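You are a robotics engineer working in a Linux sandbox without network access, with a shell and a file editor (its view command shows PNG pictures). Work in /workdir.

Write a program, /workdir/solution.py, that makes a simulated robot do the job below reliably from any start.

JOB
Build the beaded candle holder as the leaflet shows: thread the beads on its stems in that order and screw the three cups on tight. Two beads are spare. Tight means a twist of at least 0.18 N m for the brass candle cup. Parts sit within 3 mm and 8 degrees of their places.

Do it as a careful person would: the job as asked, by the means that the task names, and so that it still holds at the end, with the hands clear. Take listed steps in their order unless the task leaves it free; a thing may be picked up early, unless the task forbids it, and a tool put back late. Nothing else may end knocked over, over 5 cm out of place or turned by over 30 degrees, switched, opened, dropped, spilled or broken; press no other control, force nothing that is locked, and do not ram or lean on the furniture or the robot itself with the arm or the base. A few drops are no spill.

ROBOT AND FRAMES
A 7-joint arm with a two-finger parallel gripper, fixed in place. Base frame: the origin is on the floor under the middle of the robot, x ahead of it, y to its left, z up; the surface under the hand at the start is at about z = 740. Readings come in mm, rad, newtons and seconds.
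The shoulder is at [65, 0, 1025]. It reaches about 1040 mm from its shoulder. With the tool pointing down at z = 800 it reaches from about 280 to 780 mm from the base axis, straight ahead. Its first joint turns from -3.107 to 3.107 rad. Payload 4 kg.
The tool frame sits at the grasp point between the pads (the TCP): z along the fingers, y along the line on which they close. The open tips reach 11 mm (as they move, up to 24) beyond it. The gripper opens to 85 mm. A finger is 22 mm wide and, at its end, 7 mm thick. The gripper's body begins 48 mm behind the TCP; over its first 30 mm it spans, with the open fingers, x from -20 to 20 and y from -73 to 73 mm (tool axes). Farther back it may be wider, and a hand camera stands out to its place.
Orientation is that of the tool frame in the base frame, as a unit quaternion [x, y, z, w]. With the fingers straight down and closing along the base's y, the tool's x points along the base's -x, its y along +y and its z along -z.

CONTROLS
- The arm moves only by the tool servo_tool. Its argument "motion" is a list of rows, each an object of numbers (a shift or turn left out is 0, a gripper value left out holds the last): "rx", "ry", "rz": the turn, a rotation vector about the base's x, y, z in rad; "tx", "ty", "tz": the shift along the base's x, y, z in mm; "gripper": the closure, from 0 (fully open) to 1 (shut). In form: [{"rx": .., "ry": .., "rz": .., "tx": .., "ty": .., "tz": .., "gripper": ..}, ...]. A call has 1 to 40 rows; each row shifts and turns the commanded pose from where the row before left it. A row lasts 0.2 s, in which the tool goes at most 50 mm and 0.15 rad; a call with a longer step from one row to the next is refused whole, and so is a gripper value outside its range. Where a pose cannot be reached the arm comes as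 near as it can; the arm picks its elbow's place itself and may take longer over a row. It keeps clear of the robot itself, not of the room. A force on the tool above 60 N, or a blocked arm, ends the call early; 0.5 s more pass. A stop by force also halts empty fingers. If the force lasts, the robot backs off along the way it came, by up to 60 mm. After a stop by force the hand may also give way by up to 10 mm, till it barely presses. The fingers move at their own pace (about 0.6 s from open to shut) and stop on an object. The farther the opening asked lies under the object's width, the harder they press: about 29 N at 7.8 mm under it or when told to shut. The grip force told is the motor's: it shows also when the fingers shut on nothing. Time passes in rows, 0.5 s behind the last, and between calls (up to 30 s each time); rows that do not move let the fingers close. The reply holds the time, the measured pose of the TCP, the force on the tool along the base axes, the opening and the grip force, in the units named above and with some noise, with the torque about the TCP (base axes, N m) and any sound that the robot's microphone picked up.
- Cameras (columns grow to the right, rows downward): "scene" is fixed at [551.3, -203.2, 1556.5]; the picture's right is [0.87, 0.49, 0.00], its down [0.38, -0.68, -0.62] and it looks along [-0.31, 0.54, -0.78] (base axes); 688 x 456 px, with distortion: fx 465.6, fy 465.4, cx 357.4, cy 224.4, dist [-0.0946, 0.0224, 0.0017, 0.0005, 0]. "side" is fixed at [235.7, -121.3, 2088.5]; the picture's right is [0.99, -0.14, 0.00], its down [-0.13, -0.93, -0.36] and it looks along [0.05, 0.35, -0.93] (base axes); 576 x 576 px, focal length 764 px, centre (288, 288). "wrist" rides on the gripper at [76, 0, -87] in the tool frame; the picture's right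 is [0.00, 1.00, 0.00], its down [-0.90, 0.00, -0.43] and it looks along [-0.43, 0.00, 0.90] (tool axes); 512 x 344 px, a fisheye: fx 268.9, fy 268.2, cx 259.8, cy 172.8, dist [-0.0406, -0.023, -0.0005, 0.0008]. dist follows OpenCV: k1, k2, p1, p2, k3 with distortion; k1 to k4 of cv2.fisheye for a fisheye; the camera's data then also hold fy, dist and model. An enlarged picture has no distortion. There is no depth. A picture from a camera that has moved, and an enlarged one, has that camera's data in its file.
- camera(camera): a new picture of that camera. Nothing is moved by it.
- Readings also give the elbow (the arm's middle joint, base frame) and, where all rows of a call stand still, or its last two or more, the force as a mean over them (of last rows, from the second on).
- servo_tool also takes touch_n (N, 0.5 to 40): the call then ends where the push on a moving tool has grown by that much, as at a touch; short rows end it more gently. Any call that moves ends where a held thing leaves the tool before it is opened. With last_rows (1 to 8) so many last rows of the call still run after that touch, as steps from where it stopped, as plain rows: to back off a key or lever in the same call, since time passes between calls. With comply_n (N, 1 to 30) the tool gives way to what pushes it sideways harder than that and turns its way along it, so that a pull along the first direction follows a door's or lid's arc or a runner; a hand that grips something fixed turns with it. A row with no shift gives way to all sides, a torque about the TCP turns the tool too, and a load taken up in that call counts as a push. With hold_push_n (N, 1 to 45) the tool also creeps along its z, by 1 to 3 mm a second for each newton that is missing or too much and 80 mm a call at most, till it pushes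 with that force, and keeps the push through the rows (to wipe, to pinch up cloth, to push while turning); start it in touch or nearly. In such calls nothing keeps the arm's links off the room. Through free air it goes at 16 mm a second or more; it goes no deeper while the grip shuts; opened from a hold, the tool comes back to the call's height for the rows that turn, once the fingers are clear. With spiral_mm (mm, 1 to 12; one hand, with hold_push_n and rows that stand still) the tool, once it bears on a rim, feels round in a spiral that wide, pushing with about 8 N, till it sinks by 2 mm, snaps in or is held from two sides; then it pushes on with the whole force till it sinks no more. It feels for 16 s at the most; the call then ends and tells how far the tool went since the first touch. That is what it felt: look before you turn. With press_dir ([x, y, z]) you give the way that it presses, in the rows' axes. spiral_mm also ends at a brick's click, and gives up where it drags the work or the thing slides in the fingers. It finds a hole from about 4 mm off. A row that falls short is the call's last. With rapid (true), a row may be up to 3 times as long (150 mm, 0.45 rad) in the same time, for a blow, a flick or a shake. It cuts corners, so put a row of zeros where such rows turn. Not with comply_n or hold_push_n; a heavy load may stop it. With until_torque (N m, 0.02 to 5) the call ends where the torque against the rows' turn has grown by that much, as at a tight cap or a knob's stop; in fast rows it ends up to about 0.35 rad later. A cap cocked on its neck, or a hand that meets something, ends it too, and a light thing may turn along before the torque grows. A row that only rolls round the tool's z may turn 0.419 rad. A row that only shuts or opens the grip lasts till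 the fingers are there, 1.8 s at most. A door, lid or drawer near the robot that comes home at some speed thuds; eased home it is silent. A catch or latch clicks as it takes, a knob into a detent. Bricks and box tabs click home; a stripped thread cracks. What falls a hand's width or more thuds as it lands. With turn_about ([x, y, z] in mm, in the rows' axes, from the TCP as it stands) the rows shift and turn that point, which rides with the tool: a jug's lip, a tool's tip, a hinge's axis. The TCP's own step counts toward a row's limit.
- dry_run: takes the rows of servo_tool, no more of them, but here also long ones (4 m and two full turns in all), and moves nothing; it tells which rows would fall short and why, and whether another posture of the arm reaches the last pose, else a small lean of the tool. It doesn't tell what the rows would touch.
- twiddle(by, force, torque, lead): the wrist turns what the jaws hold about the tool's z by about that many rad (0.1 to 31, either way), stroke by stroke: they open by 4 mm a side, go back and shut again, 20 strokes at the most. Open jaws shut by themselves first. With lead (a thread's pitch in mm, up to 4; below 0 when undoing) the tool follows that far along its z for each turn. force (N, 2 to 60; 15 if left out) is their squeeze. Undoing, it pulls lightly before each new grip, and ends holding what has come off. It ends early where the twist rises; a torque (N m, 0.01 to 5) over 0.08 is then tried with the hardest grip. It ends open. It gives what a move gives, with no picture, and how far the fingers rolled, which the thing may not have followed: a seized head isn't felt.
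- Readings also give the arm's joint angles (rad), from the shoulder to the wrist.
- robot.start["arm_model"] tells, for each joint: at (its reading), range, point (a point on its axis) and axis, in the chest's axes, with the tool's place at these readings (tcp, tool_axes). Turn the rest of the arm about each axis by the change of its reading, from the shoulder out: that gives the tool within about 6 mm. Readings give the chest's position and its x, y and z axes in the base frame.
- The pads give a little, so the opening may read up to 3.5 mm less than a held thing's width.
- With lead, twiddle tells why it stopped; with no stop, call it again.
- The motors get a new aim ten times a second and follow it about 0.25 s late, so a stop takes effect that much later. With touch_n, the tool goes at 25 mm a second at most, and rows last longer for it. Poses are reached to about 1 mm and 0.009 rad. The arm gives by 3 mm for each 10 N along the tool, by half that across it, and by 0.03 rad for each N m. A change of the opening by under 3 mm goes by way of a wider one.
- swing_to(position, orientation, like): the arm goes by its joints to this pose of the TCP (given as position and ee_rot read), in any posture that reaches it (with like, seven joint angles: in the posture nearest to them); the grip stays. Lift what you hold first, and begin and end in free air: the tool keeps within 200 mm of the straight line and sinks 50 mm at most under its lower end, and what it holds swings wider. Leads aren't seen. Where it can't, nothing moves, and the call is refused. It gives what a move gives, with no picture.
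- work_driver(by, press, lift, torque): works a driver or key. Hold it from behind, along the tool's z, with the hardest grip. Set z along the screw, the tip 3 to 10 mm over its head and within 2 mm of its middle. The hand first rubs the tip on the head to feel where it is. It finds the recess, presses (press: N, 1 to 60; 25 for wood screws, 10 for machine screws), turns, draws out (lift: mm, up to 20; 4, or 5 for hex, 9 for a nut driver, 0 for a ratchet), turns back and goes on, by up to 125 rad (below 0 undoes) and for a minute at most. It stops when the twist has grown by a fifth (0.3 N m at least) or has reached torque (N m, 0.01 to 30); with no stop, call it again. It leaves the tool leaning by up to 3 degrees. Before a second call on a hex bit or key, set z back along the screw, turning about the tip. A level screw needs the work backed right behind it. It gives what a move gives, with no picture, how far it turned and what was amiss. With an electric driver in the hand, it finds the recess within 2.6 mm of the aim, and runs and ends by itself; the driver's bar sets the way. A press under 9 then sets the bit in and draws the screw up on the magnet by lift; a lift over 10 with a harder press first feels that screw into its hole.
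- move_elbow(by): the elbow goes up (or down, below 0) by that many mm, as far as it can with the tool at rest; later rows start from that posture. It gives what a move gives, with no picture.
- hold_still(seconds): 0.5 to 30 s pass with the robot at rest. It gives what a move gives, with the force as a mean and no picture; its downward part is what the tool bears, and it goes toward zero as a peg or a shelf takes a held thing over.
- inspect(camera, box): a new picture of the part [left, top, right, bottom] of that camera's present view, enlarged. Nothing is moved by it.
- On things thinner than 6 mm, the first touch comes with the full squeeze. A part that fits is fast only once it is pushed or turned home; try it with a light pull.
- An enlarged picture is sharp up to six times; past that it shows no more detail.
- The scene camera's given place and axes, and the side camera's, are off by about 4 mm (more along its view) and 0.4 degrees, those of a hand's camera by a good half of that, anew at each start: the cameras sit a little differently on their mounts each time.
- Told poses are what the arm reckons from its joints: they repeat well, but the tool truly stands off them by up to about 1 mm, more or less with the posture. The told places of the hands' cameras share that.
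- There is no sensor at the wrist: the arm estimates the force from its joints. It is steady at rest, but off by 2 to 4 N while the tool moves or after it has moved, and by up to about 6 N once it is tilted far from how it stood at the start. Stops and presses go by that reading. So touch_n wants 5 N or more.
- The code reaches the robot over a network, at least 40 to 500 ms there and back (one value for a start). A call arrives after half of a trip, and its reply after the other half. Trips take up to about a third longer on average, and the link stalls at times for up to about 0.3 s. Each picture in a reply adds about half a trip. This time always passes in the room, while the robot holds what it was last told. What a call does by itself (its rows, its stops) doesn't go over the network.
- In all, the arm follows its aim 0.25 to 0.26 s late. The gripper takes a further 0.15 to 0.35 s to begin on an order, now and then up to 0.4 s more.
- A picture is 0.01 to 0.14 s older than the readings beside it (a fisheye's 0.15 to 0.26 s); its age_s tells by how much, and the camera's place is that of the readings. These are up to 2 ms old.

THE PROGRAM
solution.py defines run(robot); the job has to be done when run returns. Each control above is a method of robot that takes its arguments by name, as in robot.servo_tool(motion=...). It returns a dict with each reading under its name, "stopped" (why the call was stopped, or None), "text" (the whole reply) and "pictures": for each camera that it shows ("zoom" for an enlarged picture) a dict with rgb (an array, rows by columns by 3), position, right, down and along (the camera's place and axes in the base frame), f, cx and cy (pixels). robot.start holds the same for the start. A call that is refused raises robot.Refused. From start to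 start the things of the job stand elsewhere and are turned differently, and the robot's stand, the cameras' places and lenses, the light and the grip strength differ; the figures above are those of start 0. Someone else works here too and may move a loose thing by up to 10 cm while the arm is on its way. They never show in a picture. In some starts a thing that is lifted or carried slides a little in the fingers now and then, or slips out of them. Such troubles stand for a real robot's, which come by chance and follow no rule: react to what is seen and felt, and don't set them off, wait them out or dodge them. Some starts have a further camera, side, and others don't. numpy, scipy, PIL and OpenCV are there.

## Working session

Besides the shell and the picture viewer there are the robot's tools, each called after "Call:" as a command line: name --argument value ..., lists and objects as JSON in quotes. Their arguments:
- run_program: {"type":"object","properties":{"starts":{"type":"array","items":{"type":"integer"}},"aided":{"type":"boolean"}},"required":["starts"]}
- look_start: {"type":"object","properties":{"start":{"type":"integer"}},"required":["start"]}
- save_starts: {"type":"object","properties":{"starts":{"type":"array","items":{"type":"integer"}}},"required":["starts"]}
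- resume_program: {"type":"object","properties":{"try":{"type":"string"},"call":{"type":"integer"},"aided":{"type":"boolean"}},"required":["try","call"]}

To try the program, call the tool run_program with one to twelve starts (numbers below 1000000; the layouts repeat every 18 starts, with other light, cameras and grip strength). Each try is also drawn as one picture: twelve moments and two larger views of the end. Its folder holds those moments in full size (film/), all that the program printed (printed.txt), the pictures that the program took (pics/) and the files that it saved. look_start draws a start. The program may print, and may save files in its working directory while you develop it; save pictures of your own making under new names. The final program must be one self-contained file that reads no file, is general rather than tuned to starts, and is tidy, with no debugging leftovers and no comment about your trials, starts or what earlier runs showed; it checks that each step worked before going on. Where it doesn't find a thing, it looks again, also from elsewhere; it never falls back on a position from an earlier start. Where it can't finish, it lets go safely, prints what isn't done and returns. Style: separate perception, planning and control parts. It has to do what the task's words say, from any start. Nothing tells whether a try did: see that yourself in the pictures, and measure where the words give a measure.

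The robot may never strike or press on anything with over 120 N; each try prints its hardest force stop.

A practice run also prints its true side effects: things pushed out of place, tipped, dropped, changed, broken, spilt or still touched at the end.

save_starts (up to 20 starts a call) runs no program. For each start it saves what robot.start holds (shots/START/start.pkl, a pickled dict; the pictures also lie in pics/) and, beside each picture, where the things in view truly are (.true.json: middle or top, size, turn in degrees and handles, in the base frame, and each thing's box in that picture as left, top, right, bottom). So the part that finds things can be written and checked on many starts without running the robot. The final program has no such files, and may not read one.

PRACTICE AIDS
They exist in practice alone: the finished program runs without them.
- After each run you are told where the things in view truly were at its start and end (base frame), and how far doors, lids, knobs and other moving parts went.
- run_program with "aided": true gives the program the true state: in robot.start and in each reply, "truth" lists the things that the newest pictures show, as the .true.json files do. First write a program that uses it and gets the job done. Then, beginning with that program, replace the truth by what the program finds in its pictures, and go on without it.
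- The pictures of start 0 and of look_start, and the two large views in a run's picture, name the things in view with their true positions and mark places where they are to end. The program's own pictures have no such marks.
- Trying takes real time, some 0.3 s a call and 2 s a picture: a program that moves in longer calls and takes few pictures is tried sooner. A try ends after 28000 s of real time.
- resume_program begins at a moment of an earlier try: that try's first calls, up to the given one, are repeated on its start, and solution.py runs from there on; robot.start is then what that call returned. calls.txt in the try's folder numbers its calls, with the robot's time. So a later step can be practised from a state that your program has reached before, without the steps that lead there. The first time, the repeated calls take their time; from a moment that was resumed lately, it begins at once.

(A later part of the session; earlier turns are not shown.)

Call:
run_program --starts '[18,19,20,21,22,23,24,25,26]'

```text
start 18: the program ran to its end; ended at 63 s after 34 calls; force stops 0; side effects: none; picture: runs/020_start18/film.png
truly, at the start (base frame, mm): orange bicone bead middle [281.0, 344.0, 751.0], turned 22.0 degrees; white disc bead middle [232.0, 678.0, 750.0], turned 116.0 degrees; blue round bead middle [125.0, 379.0, 751.0], turned 150.0 degrees; teal wheel bead middle [-65.0, 660.0, 748.0], turned -27.0 degrees; red barrel bead middle [287.0, 253.0, 754.0], turned -98.0 degrees; black drum bead middle [54.0, 724.0, 755.0], turned 71.0 degrees; white disc bead middle [623.0, 233.0, 745.0], turned 174.0 degrees; red barrel bead middle [138.0, 439.0, 754.0], turned 135.0 degrees; teal wheel bead middle [576.0, 138.0, 748.0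], turned 131.0 degrees; orange bicone bead middle [198.0, 396.0, 751.0], turned 176.0 degrees; blue round bead middle [179.0, 700.0, 756.0], turned -155.0 degrees; orange bicone bead middle [468.0, 473.0, 751.0], turned -136.0 degrees; white disc bead middle [386.0, 144.0, 745.0], turned -176.0 degrees; blue round bead middle [448.0, 254.0, 756.0], turned -29.0 degrees; teal wheel bead middle [470.0, 105.0, 748.0], turned -137.0 degrees; red barrel bead middle [246.0, 453.0, 754.0], turned -145.0 degrees
truly, at the end (base frame, mm): orange bicone bead middle [281.0, 344.0, 751.0], turned 22.0 degrees; white disc bead middle [232.0, 678.0, 750.0], turned 116.0 degrees; blue round bead middle [125.0, 379.0, 751.0], turned 150.0 degrees; teal wheel bead middle [-65.0, 660.0, 748.0], turned -27.0 degrees; red barrel bead middle [287.0, 253.0, 754.0], turned -98.0 degrees; black drum bead middle [54.0, 724.0, 755.0], turned 71.0 degrees; white disc bead middle [623.0, 233.0, 745.0], turned 174.0 degrees; red barrel bead middle [138.0, 439.0, 754.0], turned 135.0 degrees; teal wheel bead middle [576.0, 138.0, 748.0], turned 131.0 degrees; orange bicone bead middle [198.0, 396.0, 751.0], turned 176.0 degrees; blue round bead middle [179.0, 700.0, 756.0], turned -155.0 degrees; orange bicone bead middle [468.0, 473.0, 751.0], turned -136.0 degrees; white disc bead middle [386.0, 144.0, 745.0], turned -176.0 degrees; blue round bead middle [448.0, 254.0, 756.0], turned -29.0 degrees; teal wheel bead middle [470.0, 105.0, 748.0], turned -137.0 degrees; red barrel bead middle [246.0, 453.0, 754.0], turned -145.0 degrees

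start 19: the program ran to its end; ended at 60 s after 34 calls; force stops 0; side effects: none; picture: runs/020_start19/film.png
truly, at the start (base frame, mm): orange bicone bead middle [581.0, 437.0, 751.0], turned 37.0 degrees; white disc bead middle [278.0, 640.0, 745.0], turned 53.0 degrees; blue round bead middle [140.0, 601.0, 756.0], turned 101.0 degrees; teal wheel bead middle [311.0, 598.0, 748.0], turned 147.0 degrees; red barrel bead middle [688.0, 273.0, 754.0], turned -98.0 degrees; black drum bead middle [-20.0, 700.0, 750.0], turned 137.0 degrees; white disc bead middle [414.0, 509.0, 745.0], turned -37.0 degrees; red barrel bead middle [94.0, 459.0, 754.0], turned -171.0 degrees; teal wheel bead middle [364.0, 263.0, 748.0], turned 164.0 degrees; orange bicone bead middle [320.0, 305.0, 751.0], turned 132.0 degrees; blue round bead middle [37.0, 483.0, 751.0], turned 165.0 degrees; orange bicone bead middle [560.0, 184.0, 756.0], turned 4.0 degrees; white disc bead middle [674.0, 360.0, 745.0], turned -108.0 degrees; blue round bead middle [204.0, 319.0, 751.0], turned 138.0 degrees; teal wheel bead middle [396.0, 129.0, 748.0], turned 64.0 degrees; red barrel bead middle [686.0, 144.0, 754.0], turned 87.0 degrees
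truly, at the end (base frame, mm): orange bicone bead middle [581.0, 437.0, 751.0], turned 37.0 degrees; white disc bead middle [278.0, 640.0, 745.0], turned 53.0 degrees; blue round bead middle [140.0, 601.0, 756.0], turned 101.0 degrees; teal wheel bead middle [311.0, 598.0, 748.0], turned 147.0 degrees; red barrel bead middle [688.0, 273.0, 754.0], turned -98.0 degrees; black drum bead middle [-20.0, 700.0, 750.0], turned 137.0 degrees; white disc bead middle [414.0, 509.0, 745.0], turned -37.0 degrees; red barrel bead middle [94.0, 459.0, 754.0], turned -171.0 degrees; teal wheel bead middle [364.0, 263.0, 748.0], turned 164.0 degrees; orange bicone bead middle [320.0, 305.0, 751.0], turned 132.0 degrees; blue round bead middle [37.0, 483.0, 751.0], turned 165.0 degrees; orange bicone bead middle [560.0, 184.0, 756.0], turned 4.0 degrees; white disc bead middle [674.0, 360.0, 745.0], turned -108.0 degrees; blue round bead middle [204.0, 319.0, 751.0], turned 138.0 degrees; teal wheel bead middle [396.0, 129.0, 748.0], turned 64.0 degrees; red barrel bead middle [686.0, 144.0, 754.0], turned 87.0 degrees

start 20: the program ran to its end; ended at 55 s after 35 calls; force stops 0; side effects: none; picture: runs/020_start20/film.png
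truly, at the start (base frame, mm): orange bicone bead middle [676.0, 90.0, 751.0], turned -148.0 degrees; white disc bead middle [459.0, 177.0, 745.0], turned 18.0 degrees; blue round bead middle [649.0, 421.0, 751.0], turned -137.0 degrees; teal wheel bead middle [449.0, 640.0, 748.0], turned 12.0 degrees; red barrel bead middle [592.0, -41.0, 759.0], turned 10.0 degrees; black drum bead middle [481.0, 504.0, 755.0], turned -168.0 degrees; white disc bead middle [707.0, -167.0, 745.0], turned -128.0 degrees; red barrel bead middle [492.0, 552.0, 759.0], turned 61.0 degrees; teal wheel bead middle [379.0, 57.0, 748.0], turned -93.0 degrees; orange bicone bead middle [431.0, 486.0, 756.0], turned 122.0 degrees; blue round bead middle [378.0, 316.0, 751.0], turned 114.0 degrees; orange bicone bead middle [608.0, 24.0, 756.0], turned 134.0 degrees; white disc bead middle [510.0, 28.0, 749.0], turned -160.0 degrees; blue round bead middle [439.0, 115.0, 751.0], turned 120.0 degrees; teal wheel bead middle [483.0, -233.0, 748.0], turned -26.0 degrees; red barrel bead middle [456.0, 274.0, 754.0], turned 157.0 degrees
truly, at the end (base frame, mm): orange bicone bead middle [676.0, 90.0, 751.0], turned -148.0 degrees; white disc bead middle [459.0, 177.0, 745.0], turned 18.0 degrees; blue round bead middle [649.0, 421.0, 751.0], turned -137.0 degrees; teal wheel bead middle [449.0, 640.0, 748.0], turned 12.0 degrees; red barrel bead middle [592.0, -41.0, 759.0], turned 10.0 degrees; black drum bead middle [481.0, 504.0, 755.0], turned -168.0 degrees; white disc bead middle [707.0, -167.0, 745.0], turned -128.0 degrees; red barrel bead middle [492.0, 552.0, 759.0], turned 61.0 degrees; teal wheel bead middle [379.0, 57.0, 748.0], turned -93.0 degrees; orange bicone bead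 middle [431.0, 486.0, 756.0], turned 122.0 degrees; blue round bead middle [378.0, 316.0, 751.0], turned 114.0 degrees; orange bicone bead middle [608.0, 24.0, 756.0], turned 134.0 degrees; white disc bead middle [510.0, 28.0, 749.0], turned -160.0 degrees; blue round bead middle [439.0, 115.0, 751.0], turned 120.0 degrees; teal wheel bead middle [483.0, -233.0, 748.0], turned -26.0 degrees; red barrel bead middle [456.0, 274.0, 754.0], turned 157.0 degrees

start 21: the program ran to its end; ended at 52 s after 34 calls; force stops 0; side effects: none; picture: runs/020_start21/film.png
truly, at the start (base frame, mm): orange bicone bead middle [480.0, 211.0, 751.0], turned 18.0 degrees; white disc bead middle [682.0, 388.0, 745.0], turned -64.0 degrees; blue round bead middle [378.0, 663.0, 751.0], turned 83.0 degrees; teal wheel bead middle [425.0, 436.0, 748.0], turned 171.0 degrees; red barrel bead middle [656.0, 266.0, 754.0], turned -45.0 degrees; black drum bead middle [361.0, 375.0, 750.0], turned 69.0 degrees; white disc bead middle [368.0, 101.0, 745.0], turned -43.0 degrees; red barrel bead middle [494.0, 499.0, 754.0], turned 121.0 degrees; teal wheel bead middle [747.0, -16.0, 748.0], turned 135.0 degrees; orange bicone bead middle [388.0, 268.0, 751.0], turned -3.0 degrees; blue round bead middle [662.0, 689.0, 751.0], turned 26.0 degrees; orange bicone bead middle [648.0, 213.0, 751.0], turned -74.0 degrees; white disc bead middle [523.0, -22.0, 750.0], turned 76.0 degrees; blue round bead middle [661.0, 68.0, 751.0], turned 132.0 degrees; teal wheel bead middle [524.0, 155.0, 753.0], turned -24.0 degrees; red barrel bead middle [477.0, 99.0, 759.0], turned -76.0 degrees
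truly, at the end (base frame, mm): orange bicone bead middle [480.0, 211.0, 751.0], turned 18.0 degrees; white disc bead middle [682.0, 388.0, 745.0], turned -64.0 degrees; blue round bead middle [378.0, 663.0, 751.0], turned 83.0 degrees; teal wheel bead middle [425.0, 436.0, 748.0], turned 171.0 degrees; red barrel bead middle [656.0, 266.0, 754.0], turned -45.0 degrees; black drum bead middle [361.0, 375.0, 750.0], turned 69.0 degrees; white disc bead middle [368.0, 101.0, 745.0], turned -43.0 degrees; red barrel bead middle [494.0, 499.0, 754.0], turned 121.0 degrees; teal wheel bead middle [747.0, -16.0, 748.0], turned 135.0 degrees; orange bicone bead middle [388.0, 268.0, 751.0], turned -3.0 degrees; blue round bead middle [662.0, 689.0, 751.0], turned 26.0 degrees; orange bicone bead middle [648.0, 213.0, 751.0], turned -74.0 degrees; white disc bead middle [523.0, -22.0, 750.0], turned 76.0 degrees; blue round bead middle [661.0, 68.0, 751.0], turned 132.0 degrees; teal wheel bead middle [524.0, 155.0, 753.0], turned -24.0 degrees; red barrel bead middle [477.0, 99.0, 759.0], turned -76.0 degrees

start 22: the program ran to its end; ended at 50 s after 34 calls; force stops 0; side effects: none; picture: runs/020_start22/film.png
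truly, at the start (base frame, mm): orange bicone bead middle [502.0, 585.0, 751.0], turned 84.0 degrees; white disc bead middle [177.0, 796.0, 750.0], turned -116.0 degrees; blue round bead middle [57.0, 696.0, 751.0], turned -7.0 degrees; teal wheel bead middle [227.0, 654.0, 751.0], turned -32.0 degrees; red barrel bead middle [378.0, 344.0, 754.0], turned 104.0 degrees; black drum bead middle [104.0, 663.0, 750.0], turned -45.0 degrees; white disc bead middle [418.0, 390.0, 745.0], turned -17.0 degrees; red barrel bead middle [173.0, 711.0, 759.0], turned 122.0 degrees; teal wheel bead middle [761.0, 228.0, 748.0], turned -171.0 degrees; orange bicone bead middle [565.0, 501.0, 751.0], turned 150.0 degrees; blue round bead middle [454.0, 613.0, 751.0], turned 154.0 degrees; orange bicone bead middle [631.0, 449.0, 751.0], turned 52.0 degrees; white disc bead middle [649.0, 381.0, 745.0], turned -47.0 degrees; blue round bead middle [564.0, 225.0, 756.0], turned -104.0 degrees; teal wheel bead middle [719.0, 146.0, 748.0], turned -56.0 degrees; red barrel bead middle [769.0, 306.0, 754.0], turned 142.0 degrees
truly, at the end (base frame, mm): orange bicone bead middle [502.0, 585.0, 751.0], turned 84.0 degrees; white disc bead middle [177.0, 796.0, 750.0], turned -116.0 degrees; blue round bead middle [57.0, 696.0, 751.0], turned -7.0 degrees; teal wheel bead middle [227.0, 654.0, 751.0], turned -32.0 degrees; red barrel bead middle [378.0, 344.0, 754.0], turned 104.0 degrees; black drum bead middle [104.0, 663.0, 750.0], turned -45.0 degrees; white disc bead middle [418.0, 390.0, 745.0], turned -17.0 degrees; red barrel bead middle [173.0, 711.0, 759.0], turned 122.0 degrees; teal wheel bead middle [761.0, 228.0, 748.0], turned -171.0 degrees; orange bicone bead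 middle [565.0, 501.0, 751.0], turned 150.0 degrees; blue round bead middle [454.0, 613.0, 751.0], turned 154.0 degrees; orange bicone bead middle [631.0, 449.0, 751.0], turned 52.0 degrees; white disc bead middle [649.0, 381.0, 745.0], turned -47.0 degrees; blue round bead middle [564.0, 225.0, 756.0], turned -104.0 degrees; teal wheel bead middle [719.0, 146.0, 748.0], turned -56.0 degrees; red barrel bead middle [769.0, 306.0, 754.0], turned 142.0 degrees

start 23: the program ran to its end; ended at 58 s after 35 calls; force stops 0; side effects: none; picture: runs/020_start23/film.png
truly, at the start (base frame, mm): orange bicone bead middle [622.0, 393.0, 751.0], turned 11.0 degrees; white disc bead middle [187.0, 756.0, 745.0], turned -29.0 degrees; blue round bead middle [291.0, 372.0, 751.0], turned -147.0 degrees; teal wheel bead middle [175.0, 565.0, 753.0], turned -159.0 degrees; red barrel bead middle [372.0, 144.0, 754.0], turned 155.0 degrees; black drum bead middle [50.0, 454.0, 750.0], turned -151.0 degrees; white disc bead middle [511.0, 247.0, 750.0], turned -55.0 degrees; red barrel bead middle [23.0, 531.0, 751.0], turned 124.0 degrees; teal wheel bead middle [726.0, 300.0, 748.0], turned -104.0 degrees; orange bicone bead middle [-4.0, 644.0, 751.0], turned -4.0 degrees; blue round bead middle [105.0, 629.0, 756.0], turned 81.0 degrees; orange bicone bead middle [666.0, 103.0, 751.0], turned 12.0 degrees; white disc bead middle [489.0, 69.0, 748.0], turned -59.0 degrees; blue round bead middle [517.0, 399.0, 751.0], turned -49.0 degrees; teal wheel bead middle [630.0, 291.0, 748.0], turned 55.0 degrees; red barrel bead middle [327.0, 181.0, 754.0], turned 174.0 degrees
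truly, at the end (base frame, mm): orange bicone bead middle [622.0, 393.0, 751.0], turned 11.0 degrees; white disc bead middle [187.0, 756.0, 745.0], turned -29.0 degrees; blue round bead middle [291.0, 372.0, 751.0], turned -147.0 degrees; teal wheel bead middle [175.0, 565.0, 753.0], turned -159.0 degrees; red barrel bead middle [372.0, 144.0, 754.0], turned 155.0 degrees; black drum bead middle [50.0, 454.0, 750.0], turned -151.0 degrees; white disc bead middle [511.0, 247.0, 750.0], turned -55.0 degrees; red barrel bead middle [23.0, 531.0, 751.0], turned 124.0 degrees; teal wheel bead middle [726.0, 300.0, 748.0], turned -104.0 degrees; orange bicone bead middle [-4.0, 644.0, 751.0], turned -4.0 degrees; blue round bead middle [105.0, 629.0, 756.0], turned 81.0 degrees; orange bicone bead middle [666.0, 103.0, 751.0], turned 12.0 degrees; white disc bead middle [489.0, 69.0, 748.0], turned -59.0 degrees; blue round bead middle [517.0, 399.0, 751.0], turned -49.0 degrees; teal wheel bead middle [630.0, 291.0, 748.0], turned 55.0 degrees; red barrel bead middle [327.0, 181.0, 754.0], turned 174.0 degrees

start 24: the program ran to its end; ended at 57 s after 34 calls; force stops 0; side effects: none; picture: runs/020_start24/film.png
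truly, at the start (base frame, mm): orange bicone bead middle [671.0, 149.0, 751.0], turned -18.0 degrees; white disc bead middle [471.0, 222.0, 745.0], turned -120.0 degrees; blue round bead middle [479.0, 149.0, 751.0], turned 79.0 degrees; teal wheel bead middle [380.0, 282.0, 748.0], turned 16.0 degrees; red barrel bead middle [365.0, 58.0, 754.0], turned 56.0 degrees; black drum bead middle [476.0, 617.0, 750.0], turned 148.0 degrees; white disc bead middle [416.0, -128.0, 749.0], turned -15.0 degrees; red barrel bead middle [415.0, 603.0, 754.0], turned 46.0 degrees; teal wheel bead middle [472.0, -107.0, 753.0], turned 79.0 degrees; orange bicone bead middle [584.0, 426.0, 756.0], turned -109.0 degrees; blue round bead middle [675.0, 599.0, 751.0], turned -102.0 degrees; orange bicone bead middle [371.0, -230.0, 751.0], turned 55.0 degrees; white disc bead middle [652.0, 42.0, 745.0], turned -35.0 degrees; blue round bead middle [425.0, 40.0, 751.0], turned 40.0 degrees; teal wheel bead middle [719.0, -143.0, 748.0], turned 101.0 degrees; red barrel bead middle [548.0, -273.0, 754.0], turned -91.0 degrees
truly, at the end (base frame, mm): orange bicone bead middle [671.0, 149.0, 751.0], turned -18.0 degrees; white disc bead middle [471.0, 222.0, 745.0], turned -120.0 degrees; blue round bead middle [479.0, 149.0, 751.0], turned 79.0 degrees; teal wheel bead middle [380.0, 282.0, 748.0], turned 16.0 degrees; red barrel bead middle [365.0, 58.0, 754.0], turned 56.0 degrees; black drum bead middle [476.0, 617.0, 750.0], turned 148.0 degrees; white disc bead middle [416.0, -128.0, 749.0], turned -15.0 degrees; red barrel bead middle [415.0, 603.0, 754.0], turned 46.0 degrees; teal wheel bead middle [472.0, -107.0, 753.0], turned 79.0 degrees; orange bicone bead middle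 [584.0, 426.0, 756.0], turned -109.0 degrees; blue round bead middle [675.0, 599.0, 751.0], turned -102.0 degrees; orange bicone bead middle [371.0, -230.0, 751.0], turned 55.0 degrees; white disc bead middle [652.0, 42.0, 745.0], turned -35.0 degrees; blue round bead middle [425.0, 40.0, 751.0], turned 40.0 degrees; teal wheel bead middle [719.0, -143.0, 748.0], turned 101.0 degrees; red barrel bead middle [548.0, -273.0, 754.0], turned -91.0 degrees

start 25: the program ran to its end; ended at 55 s after 34 calls; force stops 0; side effects: none; picture: runs/020_start25/film.png
truly, at the start (base frame, mm): orange bicone bead middle [554.0, 500.0, 751.0], turned 56.0 degrees; white disc bead middle [448.0, 634.0, 745.0], turned -120.0 degrees; blue round bead middle [48.0, 649.0, 751.0], turned -43.0 degrees; teal wheel bead middle [11.0, 777.0, 748.0], turned 100.0 degrees; red barrel bead middle [388.0, 414.0, 754.0], turned 10.0 degrees; black drum bead middle [88.0, 574.0, 750.0], turned -114.0 degrees; white disc bead middle [530.0, 138.0, 745.0], turned 49.0 degrees; red barrel bead middle [78.0, 722.0, 759.0], turned -131.0 degrees; teal wheel bead middle [348.0, 347.0, 748.0], turned -36.0 degrees; orange bicone bead middle [104.0, 779.0, 756.0], turned 4.0 degrees; blue round bead middle [254.0, 577.0, 751.0], turned 172.0 degrees; orange bicone bead middle [786.0, 326.0, 751.0], turned 61.0 degrees; white disc bead middle [478.0, 374.0, 750.0], turned -133.0 degrees; blue round bead middle [693.0, 402.0, 751.0], turned -7.0 degrees; teal wheel bead middle [603.0, 202.0, 751.0], turned 125.0 degrees; red barrel bead middle [318.0, 386.0, 754.0], turned 147.0 degrees
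truly, at the end (base frame, mm): orange bicone bead middle [554.0, 500.0, 751.0], turned 56.0 degrees; white disc bead middle [448.0, 634.0, 745.0], turned -120.0 degrees; blue round bead middle [48.0, 649.0, 751.0], turned -43.0 degrees; teal wheel bead middle [11.0, 777.0, 748.0], turned 100.0 degrees; red barrel bead middle [388.0, 414.0, 754.0], turned 10.0 degrees; black drum bead middle [88.0, 574.0, 750.0], turned -114.0 degrees; white disc bead middle [530.0, 138.0, 745.0], turned 49.0 degrees; red barrel bead middle [78.0, 722.0, 759.0], turned -131.0 degrees; teal wheel bead middle [348.0, 347.0, 748.0], turned -36.0 degrees; orange bicone bead middle [104.0, 779.0, 756.0], turned 4.0 degrees; blue round bead middle [254.0, 577.0, 751.0], turned 172.0 degrees; orange bicone bead middle [786.0, 326.0, 751.0], turned 61.0 degrees; white disc bead middle [478.0, 374.0, 750.0], turned -133.0 degrees; blue round bead middle [693.0, 402.0, 751.0], turned -7.0 degrees; teal wheel bead middle [603.0, 202.0, 751.0], turned 125.0 degrees; red barrel bead middle [318.0, 386.0, 754.0], turned 147.0 degrees

start 26: the program ran to its end; ended at 58 s after 36 calls; force stops 0; side effects: none; picture: runs/020_start26/film.png
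truly, at the start (base frame, mm): orange bicone bead middle [472.0, 281.0, 756.0], turned 162.0 degrees; white disc bead middle [312.0, 394.0, 745.0], turned -15.0 degrees; blue round bead middle [227.0, 509.0, 751.0], turned 2.0 degrees; teal wheel bead middle [-33.0, 763.0, 748.0], turned 83.0 degrees; red barrel bead middle [410.0, 203.0, 754.0], turned 178.0 degrees; black drum bead middle [273.0, 759.0, 750.0], turned -36.0 degrees; white disc bead middle [725.0, 420.0, 745.0], turned 151.0 degrees; red barrel bead middle [257.0, 458.0, 754.0], turned 16.0 degrees; teal wheel bead middle [390.0, 340.0, 748.0], turned 115.0 degrees; orange bicone bead middle [224.0, 791.0, 751.0], turned -113.0 degrees; blue round bead middle [142.0, 474.0, 751.0], turned 38.0 degrees; orange bicone bead middle [503.0, 211.0, 756.0], turned 23.0 degrees; white disc bead middle [690.0, 182.0, 745.0], turned -128.0 degrees; blue round bead middle [281.0, 311.0, 751.0], turned 42.0 degrees; teal wheel bead middle [585.0, 457.0, 748.0], turned -37.0 degrees; red barrel bead middle [627.0, 254.0, 759.0], turned -62.0 degrees
truly, at the end (base frame, mm): orange bicone bead middle [472.0, 281.0, 756.0], turned 162.0 degrees; white disc bead middle [312.0, 394.0, 745.0], turned -15.0 degrees; blue round bead middle [227.0, 509.0, 751.0], turned 2.0 degrees; teal wheel bead middle [-33.0, 763.0, 748.0], turned 83.0 degrees; red barrel bead middle [410.0, 203.0, 754.0], turned 178.0 degrees; black drum bead middle [273.0, 759.0, 750.0], turned -36.0 degrees; white disc bead middle [725.0, 420.0, 745.0], turned 151.0 degrees; red barrel bead middle [257.0, 458.0, 754.0], turned 16.0 degrees; teal wheel bead middle [390.0, 340.0, 748.0], turned 115.0 degrees; orange bicone bead middle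 [224.0, 791.0, 751.0], turned -113.0 degrees; blue round bead middle [142.0, 474.0, 751.0], turned 38.0 degrees; orange bicone bead middle [503.0, 211.0, 756.0], turned 23.0 degrees; white disc bead middle [690.0, 182.0, 745.0], turned -128.0 degrees; blue round bead middle [281.0, 311.0, 751.0], turned 42.0 degrees; teal wheel bead middle [585.0, 457.0, 748.0], turned -37.0 degrees; red barrel bead middle [627.0, 254.0, 759.0], turned -62.0 degrees
```

```bash
cd /workdir && for d in runs/020_*; do echo == $d; grep -v '^tip .* .* \[\|^survey' $d/log.txt | cut -c1-170; grep '^tip' $d/log.txt | awk '{printf "%.2f ",$NF}'; echo; done
```

```text
== runs/020_start18
holder 0.5159374475479126 0.8241580724716187 [296.7  507.46 757.  ] 0.6935204448549167
cal [0.28 0.81 0.9 ] [-0.02  0.03 -0.08] [297.18 508.76 899.99]
tip 0 [ 0.22 -0.19 -0.  ] 0.6796804729209968 84.71434588519276
tip 2 [-0.03 -0.23 -0.  ] 0.7159298342305158 85.14221063210599
grip 20.3 time 61.0
grip 20.0 time 63.0 [0.75, 0.41, 0.49, 1.616, -0.269, 0.908, 0.229]
0.70 0.56 0.77 0.82 0.69 0.70 84.71 85.14 
== runs/020_start19
holder 0.5048053860664368 0.8139925003051758 [368.82 439.23 757.  ] 0.6560243126314786
cal [ 0.66  1.77 -5.97] [-0.06  0.04 -0.13] [367.91 438.3  900.05]
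tip 0 [0.62 0.38 0.  ] 0.5746833782379637 84.83673843162401
tip 2 [0.13 0.11 0.  ] 0.7079814094401174 85.01101123106076
grip 30.9 time 57.7
grip 30.3 time 59.6 [0.588, 0.517, 0.541, 1.454, -0.347, 0.997, 0.269]
0.65 0.66 0.72 0.82 0.59 0.64 84.84 85.01 
== runs/020_start20
holder 0.5037714838981628 0.7492533922195435 [572.01 198.82 757.  ] 0.6757485622241024
cal [-1.39  2.76  0.76] [-0.06 -0.01 -0.05] [569.48 199.   899.99]
tip 0 [ 0.26 -0.25  0.  ] 0.6719848879269903 84.75411061203886
tip 2 [ 0.01 -0.19 -0.  ] 0.7434779429179824 85.19442672881753
grip 23.0 time 53.1
grip 22.8 time 54.9 [0.021, 0.375, 0.56, 1.677, -0.286, 0.901, 0.258]
0.75 0.64 0.79 0.82 0.80 0.65 84.75 85.19 
== runs/020_start21
holder 0.7104828357696533 0.8208227157592773 [568.2  349.04 757.  ] 0.7103693959444073
cal [ 0.97 -0.13 -0.89] [ 0.    0.02 -0.03] [569.62 349.43 900.02]
tip 0 [0.68 0.21 0.  ] 0.6609619682818089 85.21359670436748
tip 2 [-0.19  0.4  -0.  ] 0.7403924136795286 84.60321113735415
grip 32.5 time 50.4
grip 32.8 time 52.1 [0.23, 0.278, 0.433, 1.796, -0.187, 0.838, 0.182]
0.76 0.68 0.77 0.39 0.81 0.76 85.21 84.60 
== runs/020_start22
holder 0.8367828726768494 0.7377670407295227 [437.25 504.57 757.  ] 0.7265190753080507
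cal [-1.96 -0.23 -0.33] [-0.   -0.04 -0.04] [438.01 508.73 900.01]
tip 0 [ 0.42  0.56 -0.  ] 0.6330778491600094 85.10257905399104
tip 2 [ 0.03  0.45 -0.  ] 0.728237620460041 84.70267569181983
grip 17.3 time 48.4
grip 17.7 time 50.2 [0.531, 0.717, 0.436, 1.08, -0.337, 1.145, 0.199]
0.70 0.64 0.80 0.84 0.80 0.61 85.10 84.70 
== runs/020_start23
holder 0.5053147077560425 0.805791437625885 [367.4  437.36 757.  ] 0.6560615090132982
cal [ 0.95  1.39 -0.96] [-0.04 -0.    0.11] [369.17 438.01 900.  ]
tip 0 [0.44 0.22 0.  ] 0.6434143217824664 84.85188576029309
tip 2 [-0.28  0.04  0.  ] 0.7571449238153347 84.77271052561933
grip 26.7 time 56.1
grip 27.0 time 58.0 [0.52, 0.506, 0.428, 1.452, -0.278, 0.974, 0.22]
0.73 0.64 0.52 0.83 0.61 0.69 84.85 84.77 
== runs/020_start24
holder 0.543626070022583 0.8195363879203796 [570.26 150.75 757.  ] 0.7229108632054363
cal [-1.08  0.32  1.33] [-0.   -0.05  0.14] [569.79 150.97 899.99]
tip 0 [ 0.21 -0.09  0.  ] 0.6048014567920869 84.91506895189832
tip 2 [0.17 0.4  0.  ] 0.7540533985652117 84.60060423902887
grip 27.8 time 55.0
grip 27.6 time 56.8 [-0.117, 0.415, 0.494, 1.604, -0.271, 0.923, 0.234]
0.72 0.58 0.75 0.40 0.75 0.73 84.92 84.60 
== runs/020_start25
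holder 0.8500606417655945 0.781358540058136 [402.43 546.86 757.  ] 0.6738720469289962
cal [1.41 1.63 0.72] [-0.03  0.02  0.03] [403.31 544.42 900.  ]
tip 0 [ 0.14  0.05 -0.  ] 0.6861105648561604 84.93038391858818
tip 2 [ 0.03  0.08 -0.  ] 0.7435768458987096 84.96101735039547
grip 28.0 time 52.7
grip 28.3 time 54.6 [0.585, 0.661, 0.377, 1.168, -0.281, 1.098, 0.178]
0.76 0.63 0.75 0.38 0.84 0.62 84.93 84.96 
== runs/020_start26
holder 0.6589444875717163 0.7271654009819031 [371.51 509.21 757.  ] 0.6605267540007361
cal [-1.48  1.53  6.15] [-0.01 -0.02 -0.02] [368.16 508.69 899.98]
tip 0 [-0.11  0.2   0.  ] 0.6815416625609947 85.21514000803113
tip 2 [-0.81  0.3  -0.  ] 0.7386346687687786 84.2154670842038
grip 15.5 time 56.5
grip 15.4 time 58.4 [0.649, 0.559, 0.483, 1.375, -0.323, 1.012, 0.241]
0.74 0.59 0.71 0.44 0.70 0.65 0.68 85.22 84.22 
```

Call:
run_program --starts '[27,28,29,30,31,32,33,34,35]'

```text
start 27: the program ran to its end; ended at 29 s after 17 calls; force stops 0; side effects: none; picture: runs/021_start27/film.png
truly, at the start (base frame, mm): orange bicone bead middle [331.0, 250.0, 751.0], turned -38.0 degrees; white disc bead middle [329.0, 696.0, 745.0], turned -84.0 degrees; blue round bead middle [180.0, 476.0, 751.0], turned -135.0 degrees; teal wheel bead middle [109.0, 480.0, 748.0], turned 137.0 degrees; red barrel bead middle [236.0, 533.0, 754.0], turned 54.0 degrees; black drum bead middle [4.0, 601.0, 750.0], turned -160.0 degrees; white disc bead middle [561.0, 228.0, 750.0], turned 82.0 degrees; red barrel bead middle [288.0, 449.0, 754.0], turned 140.0 degrees; teal wheel bead middle [467.0, 530.0, 748.0], turned 74.0 degrees; orange bicone bead middle [151.0, 675.0, 756.0], turned -42.0 degrees; blue round bead middle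 [-33.0, 650.0, 751.0], turned -83.0 degrees; orange bicone bead middle [680.0, 166.0, 751.0], turned -165.0 degrees; white disc bead middle [432.0, 167.0, 745.0], turned -135.0 degrees; blue round bead middle [366.0, 386.0, 751.0], turned 76.0 degrees; teal wheel bead middle [710.0, 211.0, 748.0], turned -158.0 degrees; red barrel bead middle [555.0, 438.0, 759.0], turned -84.0 degrees
truly, at the end (base frame, mm): orange bicone bead middle [331.0, 250.0, 751.0], turned -38.0 degrees; white disc bead middle [329.0, 696.0, 745.0], turned -84.0 degrees; blue round bead middle [180.0, 476.0, 751.0], turned -135.0 degrees; teal wheel bead middle [109.0, 480.0, 748.0], turned 137.0 degrees; red barrel bead middle [236.0, 533.0, 754.0], turned 54.0 degrees; black drum bead middle [4.0, 601.0, 750.0], turned -160.0 degrees; white disc bead middle [561.0, 228.0, 750.0], turned 82.0 degrees; red barrel bead middle [288.0, 449.0, 754.0], turned 140.0 degrees; teal wheel bead middle [467.0, 530.0, 748.0], turned 74.0 degrees; orange bicone bead middle [151.0, 675.0, 756.0], turned -42.0 degrees; blue round bead middle [-33.0, 650.0, 751.0], turned -83.0 degrees; orange bicone bead middle [680.0, 166.0, 751.0], turned -165.0 degrees; white disc bead middle [432.0, 167.0, 745.0], turned -135.0 degrees; blue round bead middle [366.0, 386.0, 751.0], turned 76.0 degrees; teal wheel bead middle [710.0, 211.0, 748.0], turned -158.0 degrees; red barrel bead middle [555.0, 438.0, 759.0], turned -84.0 degrees

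start 28: the program ran to its end; ended at 63 s after 37 calls; force stops 0; side effects: none; picture: runs/021_start28/film.png
truly, at the start (base frame, mm): orange bicone bead middle [597.0, 131.0, 751.0], turned 125.0 degrees; white disc bead middle [93.0, 763.0, 749.0], turned -120.0 degrees; blue round bead middle [359.0, 682.0, 751.0], turned 102.0 degrees; teal wheel bead middle [278.0, 687.0, 753.0], turned 43.0 degrees; red barrel bead middle [326.0, 263.0, 754.0], turned -81.0 degrees; black drum bead middle [-41.0, 652.0, 750.0], turned -74.0 degrees; white disc bead middle [734.0, 259.0, 745.0], turned -97.0 degrees; red barrel bead middle [319.0, 434.0, 754.0], turned -97.0 degrees; teal wheel bead middle [497.0, 153.0, 750.0], turned -180.0 degrees; orange bicone bead middle [178.0, 396.0, 751.0], turned 113.0 degrees; blue round bead middle [225.0, 439.0, 751.0], turned -36.0 degrees; orange bicone bead middle [383.0, 356.0, 751.0], turned 137.0 degrees; white disc bead middle [370.0, 230.0, 745.0], turned 148.0 degrees; blue round bead middle [539.0, 519.0, 751.0], turned 110.0 degrees; teal wheel bead middle [422.0, 597.0, 748.0], turned -20.0 degrees; red barrel bead middle [665.0, 365.0, 754.0], turned -123.0 degrees
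truly, at the end (base frame, mm): orange bicone bead middle [597.0, 131.0, 751.0], turned 125.0 degrees; white disc bead middle [93.0, 763.0, 749.0], turned -120.0 degrees; blue round bead middle [359.0, 682.0, 751.0], turned 102.0 degrees; teal wheel bead middle [278.0, 687.0, 753.0], turned 43.0 degrees; red barrel bead middle [326.0, 263.0, 754.0], turned -81.0 degrees; black drum bead middle [-41.0, 652.0, 750.0], turned -74.0 degrees; white disc bead middle [734.0, 259.0, 745.0], turned -97.0 degrees; red barrel bead middle [319.0, 434.0, 754.0], turned -97.0 degrees; teal wheel bead middle [497.0, 153.0, 750.0], turned -180.0 degrees; orange bicone bead middle [178.0, 396.0, 751.0], turned 113.0 degrees; blue round bead middle [225.0, 439.0, 751.0], turned -36.0 degrees; orange bicone bead middle [383.0, 356.0, 751.0], turned 137.0 degrees; white disc bead middle [370.0, 230.0, 745.0], turned 148.0 degrees; blue round bead middle [539.0, 519.0, 751.0], turned 110.0 degrees; teal wheel bead middle [422.0, 597.0, 748.0], turned -20.0 degrees; red barrel bead middle [665.0, 365.0, 754.0], turned -123.0 degrees

start 29: the program ran to its end; ended at 62 s after 34 calls; force stops 0; side effects: none; picture: runs/021_start29/film.png
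truly, at the start (base frame, mm): orange bicone bead middle [279.0, 238.0, 751.0], turned 163.0 degrees; white disc bead middle [212.0, 450.0, 745.0], turned 152.0 degrees; blue round bead middle [-27.0, 522.0, 751.0], turned -151.0 degrees; teal wheel bead middle [150.0, 409.0, 748.0], turned 90.0 degrees; red barrel bead middle [714.0, 161.0, 754.0], turned 54.0 degrees; black drum bead middle [235.0, 578.0, 755.0], turned -53.0 degrees; white disc bead middle [600.0, 367.0, 745.0], turned -72.0 degrees; red barrel bead middle [275.0, 652.0, 754.0], turned 152.0 degrees; teal wheel bead middle [521.0, 28.0, 748.0], turned -141.0 degrees; orange bicone bead middle [278.0, 835.0, 751.0], turned -171.0 degrees; blue round bead middle [336.0, 345.0, 751.0], turned 73.0 degrees; orange bicone bead middle [405.0, 298.0, 751.0], turned -113.0 degrees; white disc bead middle [354.0, 179.0, 745.0], turned 17.0 degrees; blue round bead middle [516.0, 295.0, 756.0], turned 177.0 degrees; teal wheel bead middle [329.0, 267.0, 748.0], turned -91.0 degrees; red barrel bead middle [566.0, 342.0, 751.0], turned 144.0 degrees
truly, at the end (base frame, mm): orange bicone bead middle [279.0, 238.0, 751.0], turned 163.0 degrees; white disc bead middle [212.0, 450.0, 745.0], turned 152.0 degrees; blue round bead middle [-27.0, 522.0, 751.0], turned -151.0 degrees; teal wheel bead middle [150.0, 409.0, 748.0], turned 90.0 degrees; red barrel bead middle [714.0, 161.0, 754.0], turned 54.0 degrees; black drum bead middle [235.0, 578.0, 755.0], turned -53.0 degrees; white disc bead middle [600.0, 367.0, 745.0], turned -72.0 degrees; red barrel bead middle [275.0, 652.0, 754.0], turned 152.0 degrees; teal wheel bead middle [521.0, 28.0, 748.0], turned -141.0 degrees; orange bicone bead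 middle [278.0, 835.0, 751.0], turned -171.0 degrees; blue round bead middle [336.0, 345.0, 751.0], turned 73.0 degrees; orange bicone bead middle [405.0, 298.0, 751.0], turned -113.0 degrees; white disc bead middle [354.0, 179.0, 745.0], turned 17.0 degrees; blue round bead middle [516.0, 295.0, 756.0], turned 177.0 degrees; teal wheel bead middle [329.0, 267.0, 748.0], turned -91.0 degrees; red barrel bead middle [566.0, 342.0, 751.0], turned 144.0 degrees

start 30: the program ran to its end; ended at 74 s after 35 calls; force stops 0; side effects: none; picture: runs/021_start30/film.png
truly, at the start (base frame, mm): orange bicone bead middle [394.0, 571.0, 751.0], turned -32.0 degrees; white disc bead middle [45.0, 506.0, 745.0], turned -114.0 degrees; blue round bead middle [282.0, 323.0, 751.0], turned 135.0 degrees; teal wheel bead middle [97.0, 405.0, 748.0], turned 129.0 degrees; red barrel bead middle [639.0, 88.0, 754.0], turned -160.0 degrees; black drum bead middle [174.0, 344.0, 750.0], turned 129.0 degrees; white disc bead middle [724.0, 276.0, 745.0], turned 78.0 degrees; red barrel bead middle [284.0, 574.0, 754.0], turned -41.0 degrees; teal wheel bead middle [580.0, 419.0, 748.0], turned 73.0 degrees; orange bicone bead middle [357.0, 612.0, 751.0], turned 135.0 degrees; blue round bead middle [314.0, 364.0, 751.0], turned 167.0 degrees; orange bicone bead middle [334.0, 141.0, 751.0], turned -125.0 degrees; white disc bead middle [614.0, 213.0, 750.0], turned -87.0 degrees; blue round bead middle [523.0, 110.0, 756.0], turned 96.0 degrees; teal wheel bead middle [596.0, 12.0, 748.0], turned -150.0 degrees; red barrel bead middle [476.0, 443.0, 754.0], turned -112.0 degrees
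truly, at the end (base frame, mm): orange bicone bead middle [394.0, 571.0, 751.0], turned -32.0 degrees; white disc bead middle [45.0, 506.0, 745.0], turned -114.0 degrees; blue round bead middle [282.0, 323.0, 751.0], turned 135.0 degrees; teal wheel bead middle [97.0, 405.0, 748.0], turned 129.0 degrees; red barrel bead middle [639.0, 88.0, 754.0], turned -160.0 degrees; black drum bead middle [174.0, 344.0, 750.0], turned 129.0 degrees; white disc bead middle [724.0, 276.0, 745.0], turned 78.0 degrees; red barrel bead middle [284.0, 574.0, 754.0], turned -41.0 degrees; teal wheel bead middle [580.0, 419.0, 748.0], turned 73.0 degrees; orange bicone bead middle [357.0, 612.0, 751.0], turned 135.0 degrees; blue round bead middle [314.0, 364.0, 751.0], turned 167.0 degrees; orange bicone bead middle [334.0, 141.0, 751.0], turned -125.0 degrees; white disc bead middle [614.0, 213.0, 750.0], turned -87.0 degrees; blue round bead middle [523.0, 110.0, 756.0], turned 96.0 degrees; teal wheel bead middle [596.0, 12.0, 748.0], turned -150.0 degrees; red barrel bead middle [476.0, 443.0, 754.0], turned -112.0 degrees

start 31: the program ran to its end; ended at 54 s after 34 calls; force stops 0; side effects: none; picture: runs/021_start31/film.png
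truly, at the start (base frame, mm): orange bicone bead middle [631.0, 386.0, 751.0], turned -2.0 degrees; white disc bead middle [422.0, 570.0, 745.0], turned -76.0 degrees; blue round bead middle [235.0, 326.0, 751.0], turned 31.0 degrees; teal wheel bead middle [71.0, 795.0, 748.0], turned 23.0 degrees; red barrel bead middle [304.0, 296.0, 754.0], turned 143.0 degrees; black drum bead middle [160.0, 464.0, 750.0], turned -72.0 degrees; white disc bead middle [695.0, 264.0, 750.0], turned 89.0 degrees; red barrel bead middle [10.0, 569.0, 754.0], turned 60.0 degrees; teal wheel bead middle [576.0, 60.0, 748.0], turned -139.0 degrees; orange bicone bead middle [383.0, 645.0, 751.0], turned -121.0 degrees; blue round bead middle [346.0, 688.0, 751.0], turned -85.0 degrees; orange bicone bead middle [474.0, 516.0, 751.0], turned 125.0 degrees; white disc bead middle [588.0, 233.0, 750.0], turned -29.0 degrees; blue round bead middle [407.0, 273.0, 751.0], turned 31.0 degrees; teal wheel bead middle [550.0, 439.0, 748.0], turned 55.0 degrees; red barrel bead middle [713.0, 347.0, 754.0], turned 27.0 degrees
truly, at the end (base frame, mm): orange bicone bead middle [631.0, 386.0, 751.0], turned -2.0 degrees; white disc bead middle [422.0, 570.0, 745.0], turned -76.0 degrees; blue round bead middle [235.0, 326.0, 751.0], turned 31.0 degrees; teal wheel bead middle [71.0, 795.0, 748.0], turned 23.0 degrees; red barrel bead middle [304.0, 296.0, 754.0], turned 143.0 degrees; black drum bead middle [160.0, 464.0, 750.0], turned -72.0 degrees; white disc bead middle [695.0, 264.0, 750.0], turned 89.0 degrees; red barrel bead middle [10.0, 569.0, 754.0], turned 60.0 degrees; teal wheel bead middle [576.0, 60.0, 748.0], turned -139.0 degrees; orange bicone bead middle [383.0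, 645.0, 751.0], turned -121.0 degrees; blue round bead middle [346.0, 688.0, 751.0], turned -85.0 degrees; orange bicone bead middle [474.0, 516.0, 751.0], turned 125.0 degrees; white disc bead middle [588.0, 233.0, 750.0], turned -29.0 degrees; blue round bead middle [407.0, 273.0, 751.0], turned 31.0 degrees; teal wheel bead middle [550.0, 439.0, 748.0], turned 55.0 degrees; red barrel bead middle [713.0, 347.0, 754.0], turned 27.0 degrees

start 32: the program ran to its end; ended at 57 s after 33 calls; force stops 0; side effects: none; picture: runs/021_start32/film.png
truly, at the start (base frame, mm): orange bicone bead middle [508.0, 500.0, 751.0], turned -7.0 degrees; white disc bead middle [142.0, 433.0, 745.0], turned -46.0 degrees; blue round bead middle [230.0, 817.0, 753.0], turned 126.0 degrees; teal wheel bead middle [209.0, 719.0, 753.0], turned 22.0 degrees; red barrel bead middle [298.0, 634.0, 754.0], turned -22.0 degrees; black drum bead middle [15.0, 744.0, 755.0], turned 71.0 degrees; white disc bead middle [383.0, 137.0, 745.0], turned 63.0 degrees; red barrel bead middle [43.0, 473.0, 754.0], turned 41.0 degrees; teal wheel bead middle [682.0, 292.0, 748.0], turned -84.0 degrees; orange bicone bead middle [10.0, 580.0, 751.0], turned 108.0 degrees; blue round bead middle [53.0, 707.0, 756.0], turned 126.0 degrees; orange bicone bead middle [453.0, 408.0, 756.0], turned 82.0 degrees; white disc bead middle [288.0, 329.0, 745.0], turned -157.0 degrees; blue round bead middle [177.0, 342.0, 751.0], turned 34.0 degrees; teal wheel bead middle [482.0, 97.0, 748.0], turned -149.0 degrees; red barrel bead middle [374.0, 291.0, 759.0], turned -97.0 degrees
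truly, at the end (base frame, mm): orange bicone bead middle [508.0, 500.0, 751.0], turned -7.0 degrees; white disc bead middle [142.0, 433.0, 745.0], turned -46.0 degrees; blue round bead middle [230.0, 817.0, 753.0], turned 126.0 degrees; teal wheel bead middle [209.0, 719.0, 753.0], turned 22.0 degrees; red barrel bead middle [298.0, 634.0, 754.0], turned -22.0 degrees; black drum bead middle [15.0, 744.0, 755.0], turned 71.0 degrees; white disc bead middle [383.0, 137.0, 745.0], turned 63.0 degrees; red barrel bead middle [43.0, 473.0, 754.0], turned 41.0 degrees; teal wheel bead middle [682.0, 292.0, 748.0], turned -84.0 degrees; orange bicone bead middle [10.0, 580.0, 751.0], turned 108.0 degrees; blue round bead middle [53.0, 707.0, 756.0], turned 126.0 degrees; orange bicone bead middle [453.0, 408.0, 756.0], turned 82.0 degrees; white disc bead middle [288.0, 329.0, 745.0], turned -157.0 degrees; blue round bead middle [177.0, 342.0, 751.0], turned 34.0 degrees; teal wheel bead middle [482.0, 97.0, 748.0], turned -149.0 degrees; red barrel bead middle [374.0, 291.0, 759.0], turned -97.0 degrees

start 33: the program ran to its end; ended at 52 s after 34 calls; force stops 0; side effects: none; picture: runs/021_start33/film.png
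truly, at the start (base frame, mm): orange bicone bead middle [711.0, 333.0, 751.0], turned 102.0 degrees; white disc bead middle [298.0, 302.0, 745.0], turned -145.0 degrees; blue round bead middle [169.0, 429.0, 751.0], turned -14.0 degrees; teal wheel bead middle [9.0, 520.0, 748.0], turned -142.0 degrees; red barrel bead middle [390.0, 179.0, 751.0], turned 142.0 degrees; black drum bead middle [14.0, 704.0, 750.0], turned 104.0 degrees; white disc bead middle [357.0, 286.0, 745.0], turned 24.0 degrees; red barrel bead middle [277.0, 811.0, 754.0], turned -66.0 degrees; teal wheel bead middle [516.0, 20.0, 748.0], turned -47.0 degrees; orange bicone bead middle [198.0, 336.0, 751.0], turned 148.0 degrees; blue round bead middle [-32.0, 605.0, 751.0], turned -69.0 degrees; orange bicone bead middle [253.0, 266.0, 751.0], turned 61.0 degrees; white disc bead middle [352.0, 156.0, 745.0], turned 170.0 degrees; blue round bead middle [416.0, 99.0, 751.0], turned -128.0 degrees; teal wheel bead middle [559.0, 156.0, 753.0], turned 117.0 degrees; red barrel bead middle [747.0, 156.0, 754.0], turned -44.0 degrees
truly, at the end (base frame, mm): orange bicone bead middle [711.0, 333.0, 751.0], turned 102.0 degrees; white disc bead middle [298.0, 302.0, 745.0], turned -145.0 degrees; blue round bead middle [169.0, 429.0, 751.0], turned -14.0 degrees; teal wheel bead middle [9.0, 520.0, 748.0], turned -142.0 degrees; red barrel bead middle [390.0, 179.0, 751.0], turned 142.0 degrees; black drum bead middle [14.0, 704.0, 750.0], turned 104.0 degrees; white disc bead middle [357.0, 286.0, 745.0], turned 24.0 degrees; red barrel bead middle [277.0, 811.0, 754.0], turned -66.0 degrees; teal wheel bead middle [516.0, 20.0, 748.0], turned -47.0 degrees; orange bicone bead middle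 [198.0, 336.0, 751.0], turned 148.0 degrees; blue round bead middle [-32.0, 605.0, 751.0], turned -69.0 degrees; orange bicone bead middle [253.0, 266.0, 751.0], turned 61.0 degrees; white disc bead middle [352.0, 156.0, 745.0], turned 170.0 degrees; blue round bead middle [416.0, 99.0, 751.0], turned -128.0 degrees; teal wheel bead middle [559.0, 156.0, 753.0], turned 117.0 degrees; red barrel bead middle [747.0, 156.0, 754.0], turned -44.0 degrees

start 34: the program ran to its end; ended at 60 s after 34 calls; force stops 0; side effects: none; picture: runs/021_start34/film.png
truly, at the start (base frame, mm): orange bicone bead middle [236.0, 279.0, 751.0], turned -116.0 degrees; white disc bead middle [64.0, 533.0, 750.0], turned 169.0 degrees; blue round bead middle [3.0, 706.0, 751.0], turned -72.0 degrees; teal wheel bead middle [210.0, 598.0, 753.0], turned -73.0 degrees; red barrel bead middle [549.0, 173.0, 759.0], turned -127.0 degrees; black drum bead middle [163.0, 366.0, 750.0], turned 150.0 degrees; white disc bead middle [357.0, 288.0, 745.0], turned 93.0 degrees; red barrel bead middle [-4.0, 518.0, 754.0], turned 134.0 degrees; teal wheel bead middle [380.0, 133.0, 748.0], turned 51.0 degrees; orange bicone bead middle [368.0, 637.0, 751.0], turned 38.0 degrees; blue round bead middle [76.0, 466.0, 751.0], turned -104.0 degrees; orange bicone bead middle [606.0, 93.0, 751.0], turned -136.0 degrees; white disc bead middle [479.0, 165.0, 750.0], turned 11.0 degrees; blue round bead middle [299.0, 244.0, 751.0], turned -153.0 degrees; teal wheel bead middle [633.0, 48.0, 748.0], turned -142.0 degrees; red barrel bead middle [667.0, 111.0, 754.0], turned 28.0 degrees
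truly, at the end (base frame, mm): orange bicone bead middle [236.0, 279.0, 751.0], turned -116.0 degrees; white disc bead middle [64.0, 533.0, 750.0], turned 169.0 degrees; blue round bead middle [3.0, 706.0, 751.0], turned -72.0 degrees; teal wheel bead middle [210.0, 598.0, 753.0], turned -73.0 degrees; red barrel bead middle [549.0, 173.0, 759.0], turned -127.0 degrees; black drum bead middle [163.0, 366.0, 750.0], turned 150.0 degrees; white disc bead middle [357.0, 288.0, 745.0], turned 93.0 degrees; red barrel bead middle [-4.0, 518.0, 754.0], turned 134.0 degrees; teal wheel bead middle [380.0, 133.0, 748.0], turned 51.0 degrees; orange bicone bead middle [368.0, 637.0, 751.0], turned 38.0 degrees; blue round bead middle [76.0, 466.0, 751.0], turned -104.0 degrees; orange bicone bead middle [606.0, 93.0, 751.0], turned -136.0 degrees; white disc bead middle [479.0, 165.0, 750.0], turned 11.0 degrees; blue round bead middle [299.0, 244.0, 751.0], turned -153.0 degrees; teal wheel bead middle [633.0, 48.0, 748.0], turned -142.0 degrees; red barrel bead middle [667.0, 111.0, 754.0], turned 28.0 degrees

start 35: the program ran to its end; ended at 62 s after 36 calls; force stops 0; side effects: none; picture: runs/021_start35/film.png
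truly, at the start (base frame, mm): orange bicone bead middle [491.0, 113.0, 756.0], turned 99.0 degrees; white disc bead middle [-41.0, 774.0, 745.0], turned -63.0 degrees; blue round bead middle [416.0, 506.0, 751.0], turned -24.0 degrees; teal wheel bead middle [-101.0, 675.0, 748.0], turned 116.0 degrees; red barrel bead middle [350.0, 357.0, 754.0], turned -47.0 degrees; black drum bead middle [33.0, 684.0, 755.0], turned -9.0 degrees; white disc bead middle [464.0, 260.0, 750.0], turned -19.0 degrees; red barrel bead middle [-47.0, 573.0, 754.0], turned -99.0 degrees; teal wheel bead middle [375.0, 139.0, 748.0], turned -19.0 degrees; orange bicone bead middle [4.0, 745.0, 751.0], turned -35.0 degrees; blue round bead middle [177.0, 798.0, 751.0], turned 77.0 degrees; orange bicone bead middle [576.0, 329.0, 751.0], turned 133.0 degrees; white disc bead middle [679.0, 147.0, 745.0], turned -160.0 degrees; blue round bead middle [333.0, 191.0, 751.0], turned 88.0 degrees; teal wheel bead middle [477.0, 480.0, 748.0], turned -29.0 degrees; red barrel bead middle [258.0, 336.0, 754.0], turned -84.0 degrees
truly, at the end (base frame, mm): orange bicone bead middle [491.0, 113.0, 756.0], turned 99.0 degrees; white disc bead middle [-41.0, 774.0, 745.0], turned -63.0 degrees; blue round bead middle [416.0, 506.0, 751.0], turned -24.0 degrees; teal wheel bead middle [-101.0, 675.0, 748.0], turned 116.0 degrees; red barrel bead middle [350.0, 357.0, 754.0], turned -47.0 degrees; black drum bead middle [33.0, 684.0, 755.0], turned -9.0 degrees; white disc bead middle [464.0, 260.0, 750.0], turned -19.0 degrees; red barrel bead middle [-47.0, 573.0, 754.0], turned -99.0 degrees; teal wheel bead middle [375.0, 139.0, 748.0], turned -19.0 degrees; orange bicone bead middle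 [4.0, 745.0, 751.0], turned -35.0 degrees; blue round bead middle [177.0, 798.0, 751.0], turned 77.0 degrees; orange bicone bead middle [576.0, 329.0, 751.0], turned 133.0 degrees; white disc bead middle [679.0, 147.0, 745.0], turned -160.0 degrees; blue round bead middle [333.0, 191.0, 751.0], turned 88.0 degrees; teal wheel bead middle [477.0, 480.0, 748.0], turned -29.0 degrees; red barrel bead middle [258.0, 336.0, 754.0], turned -84.0 degrees
```

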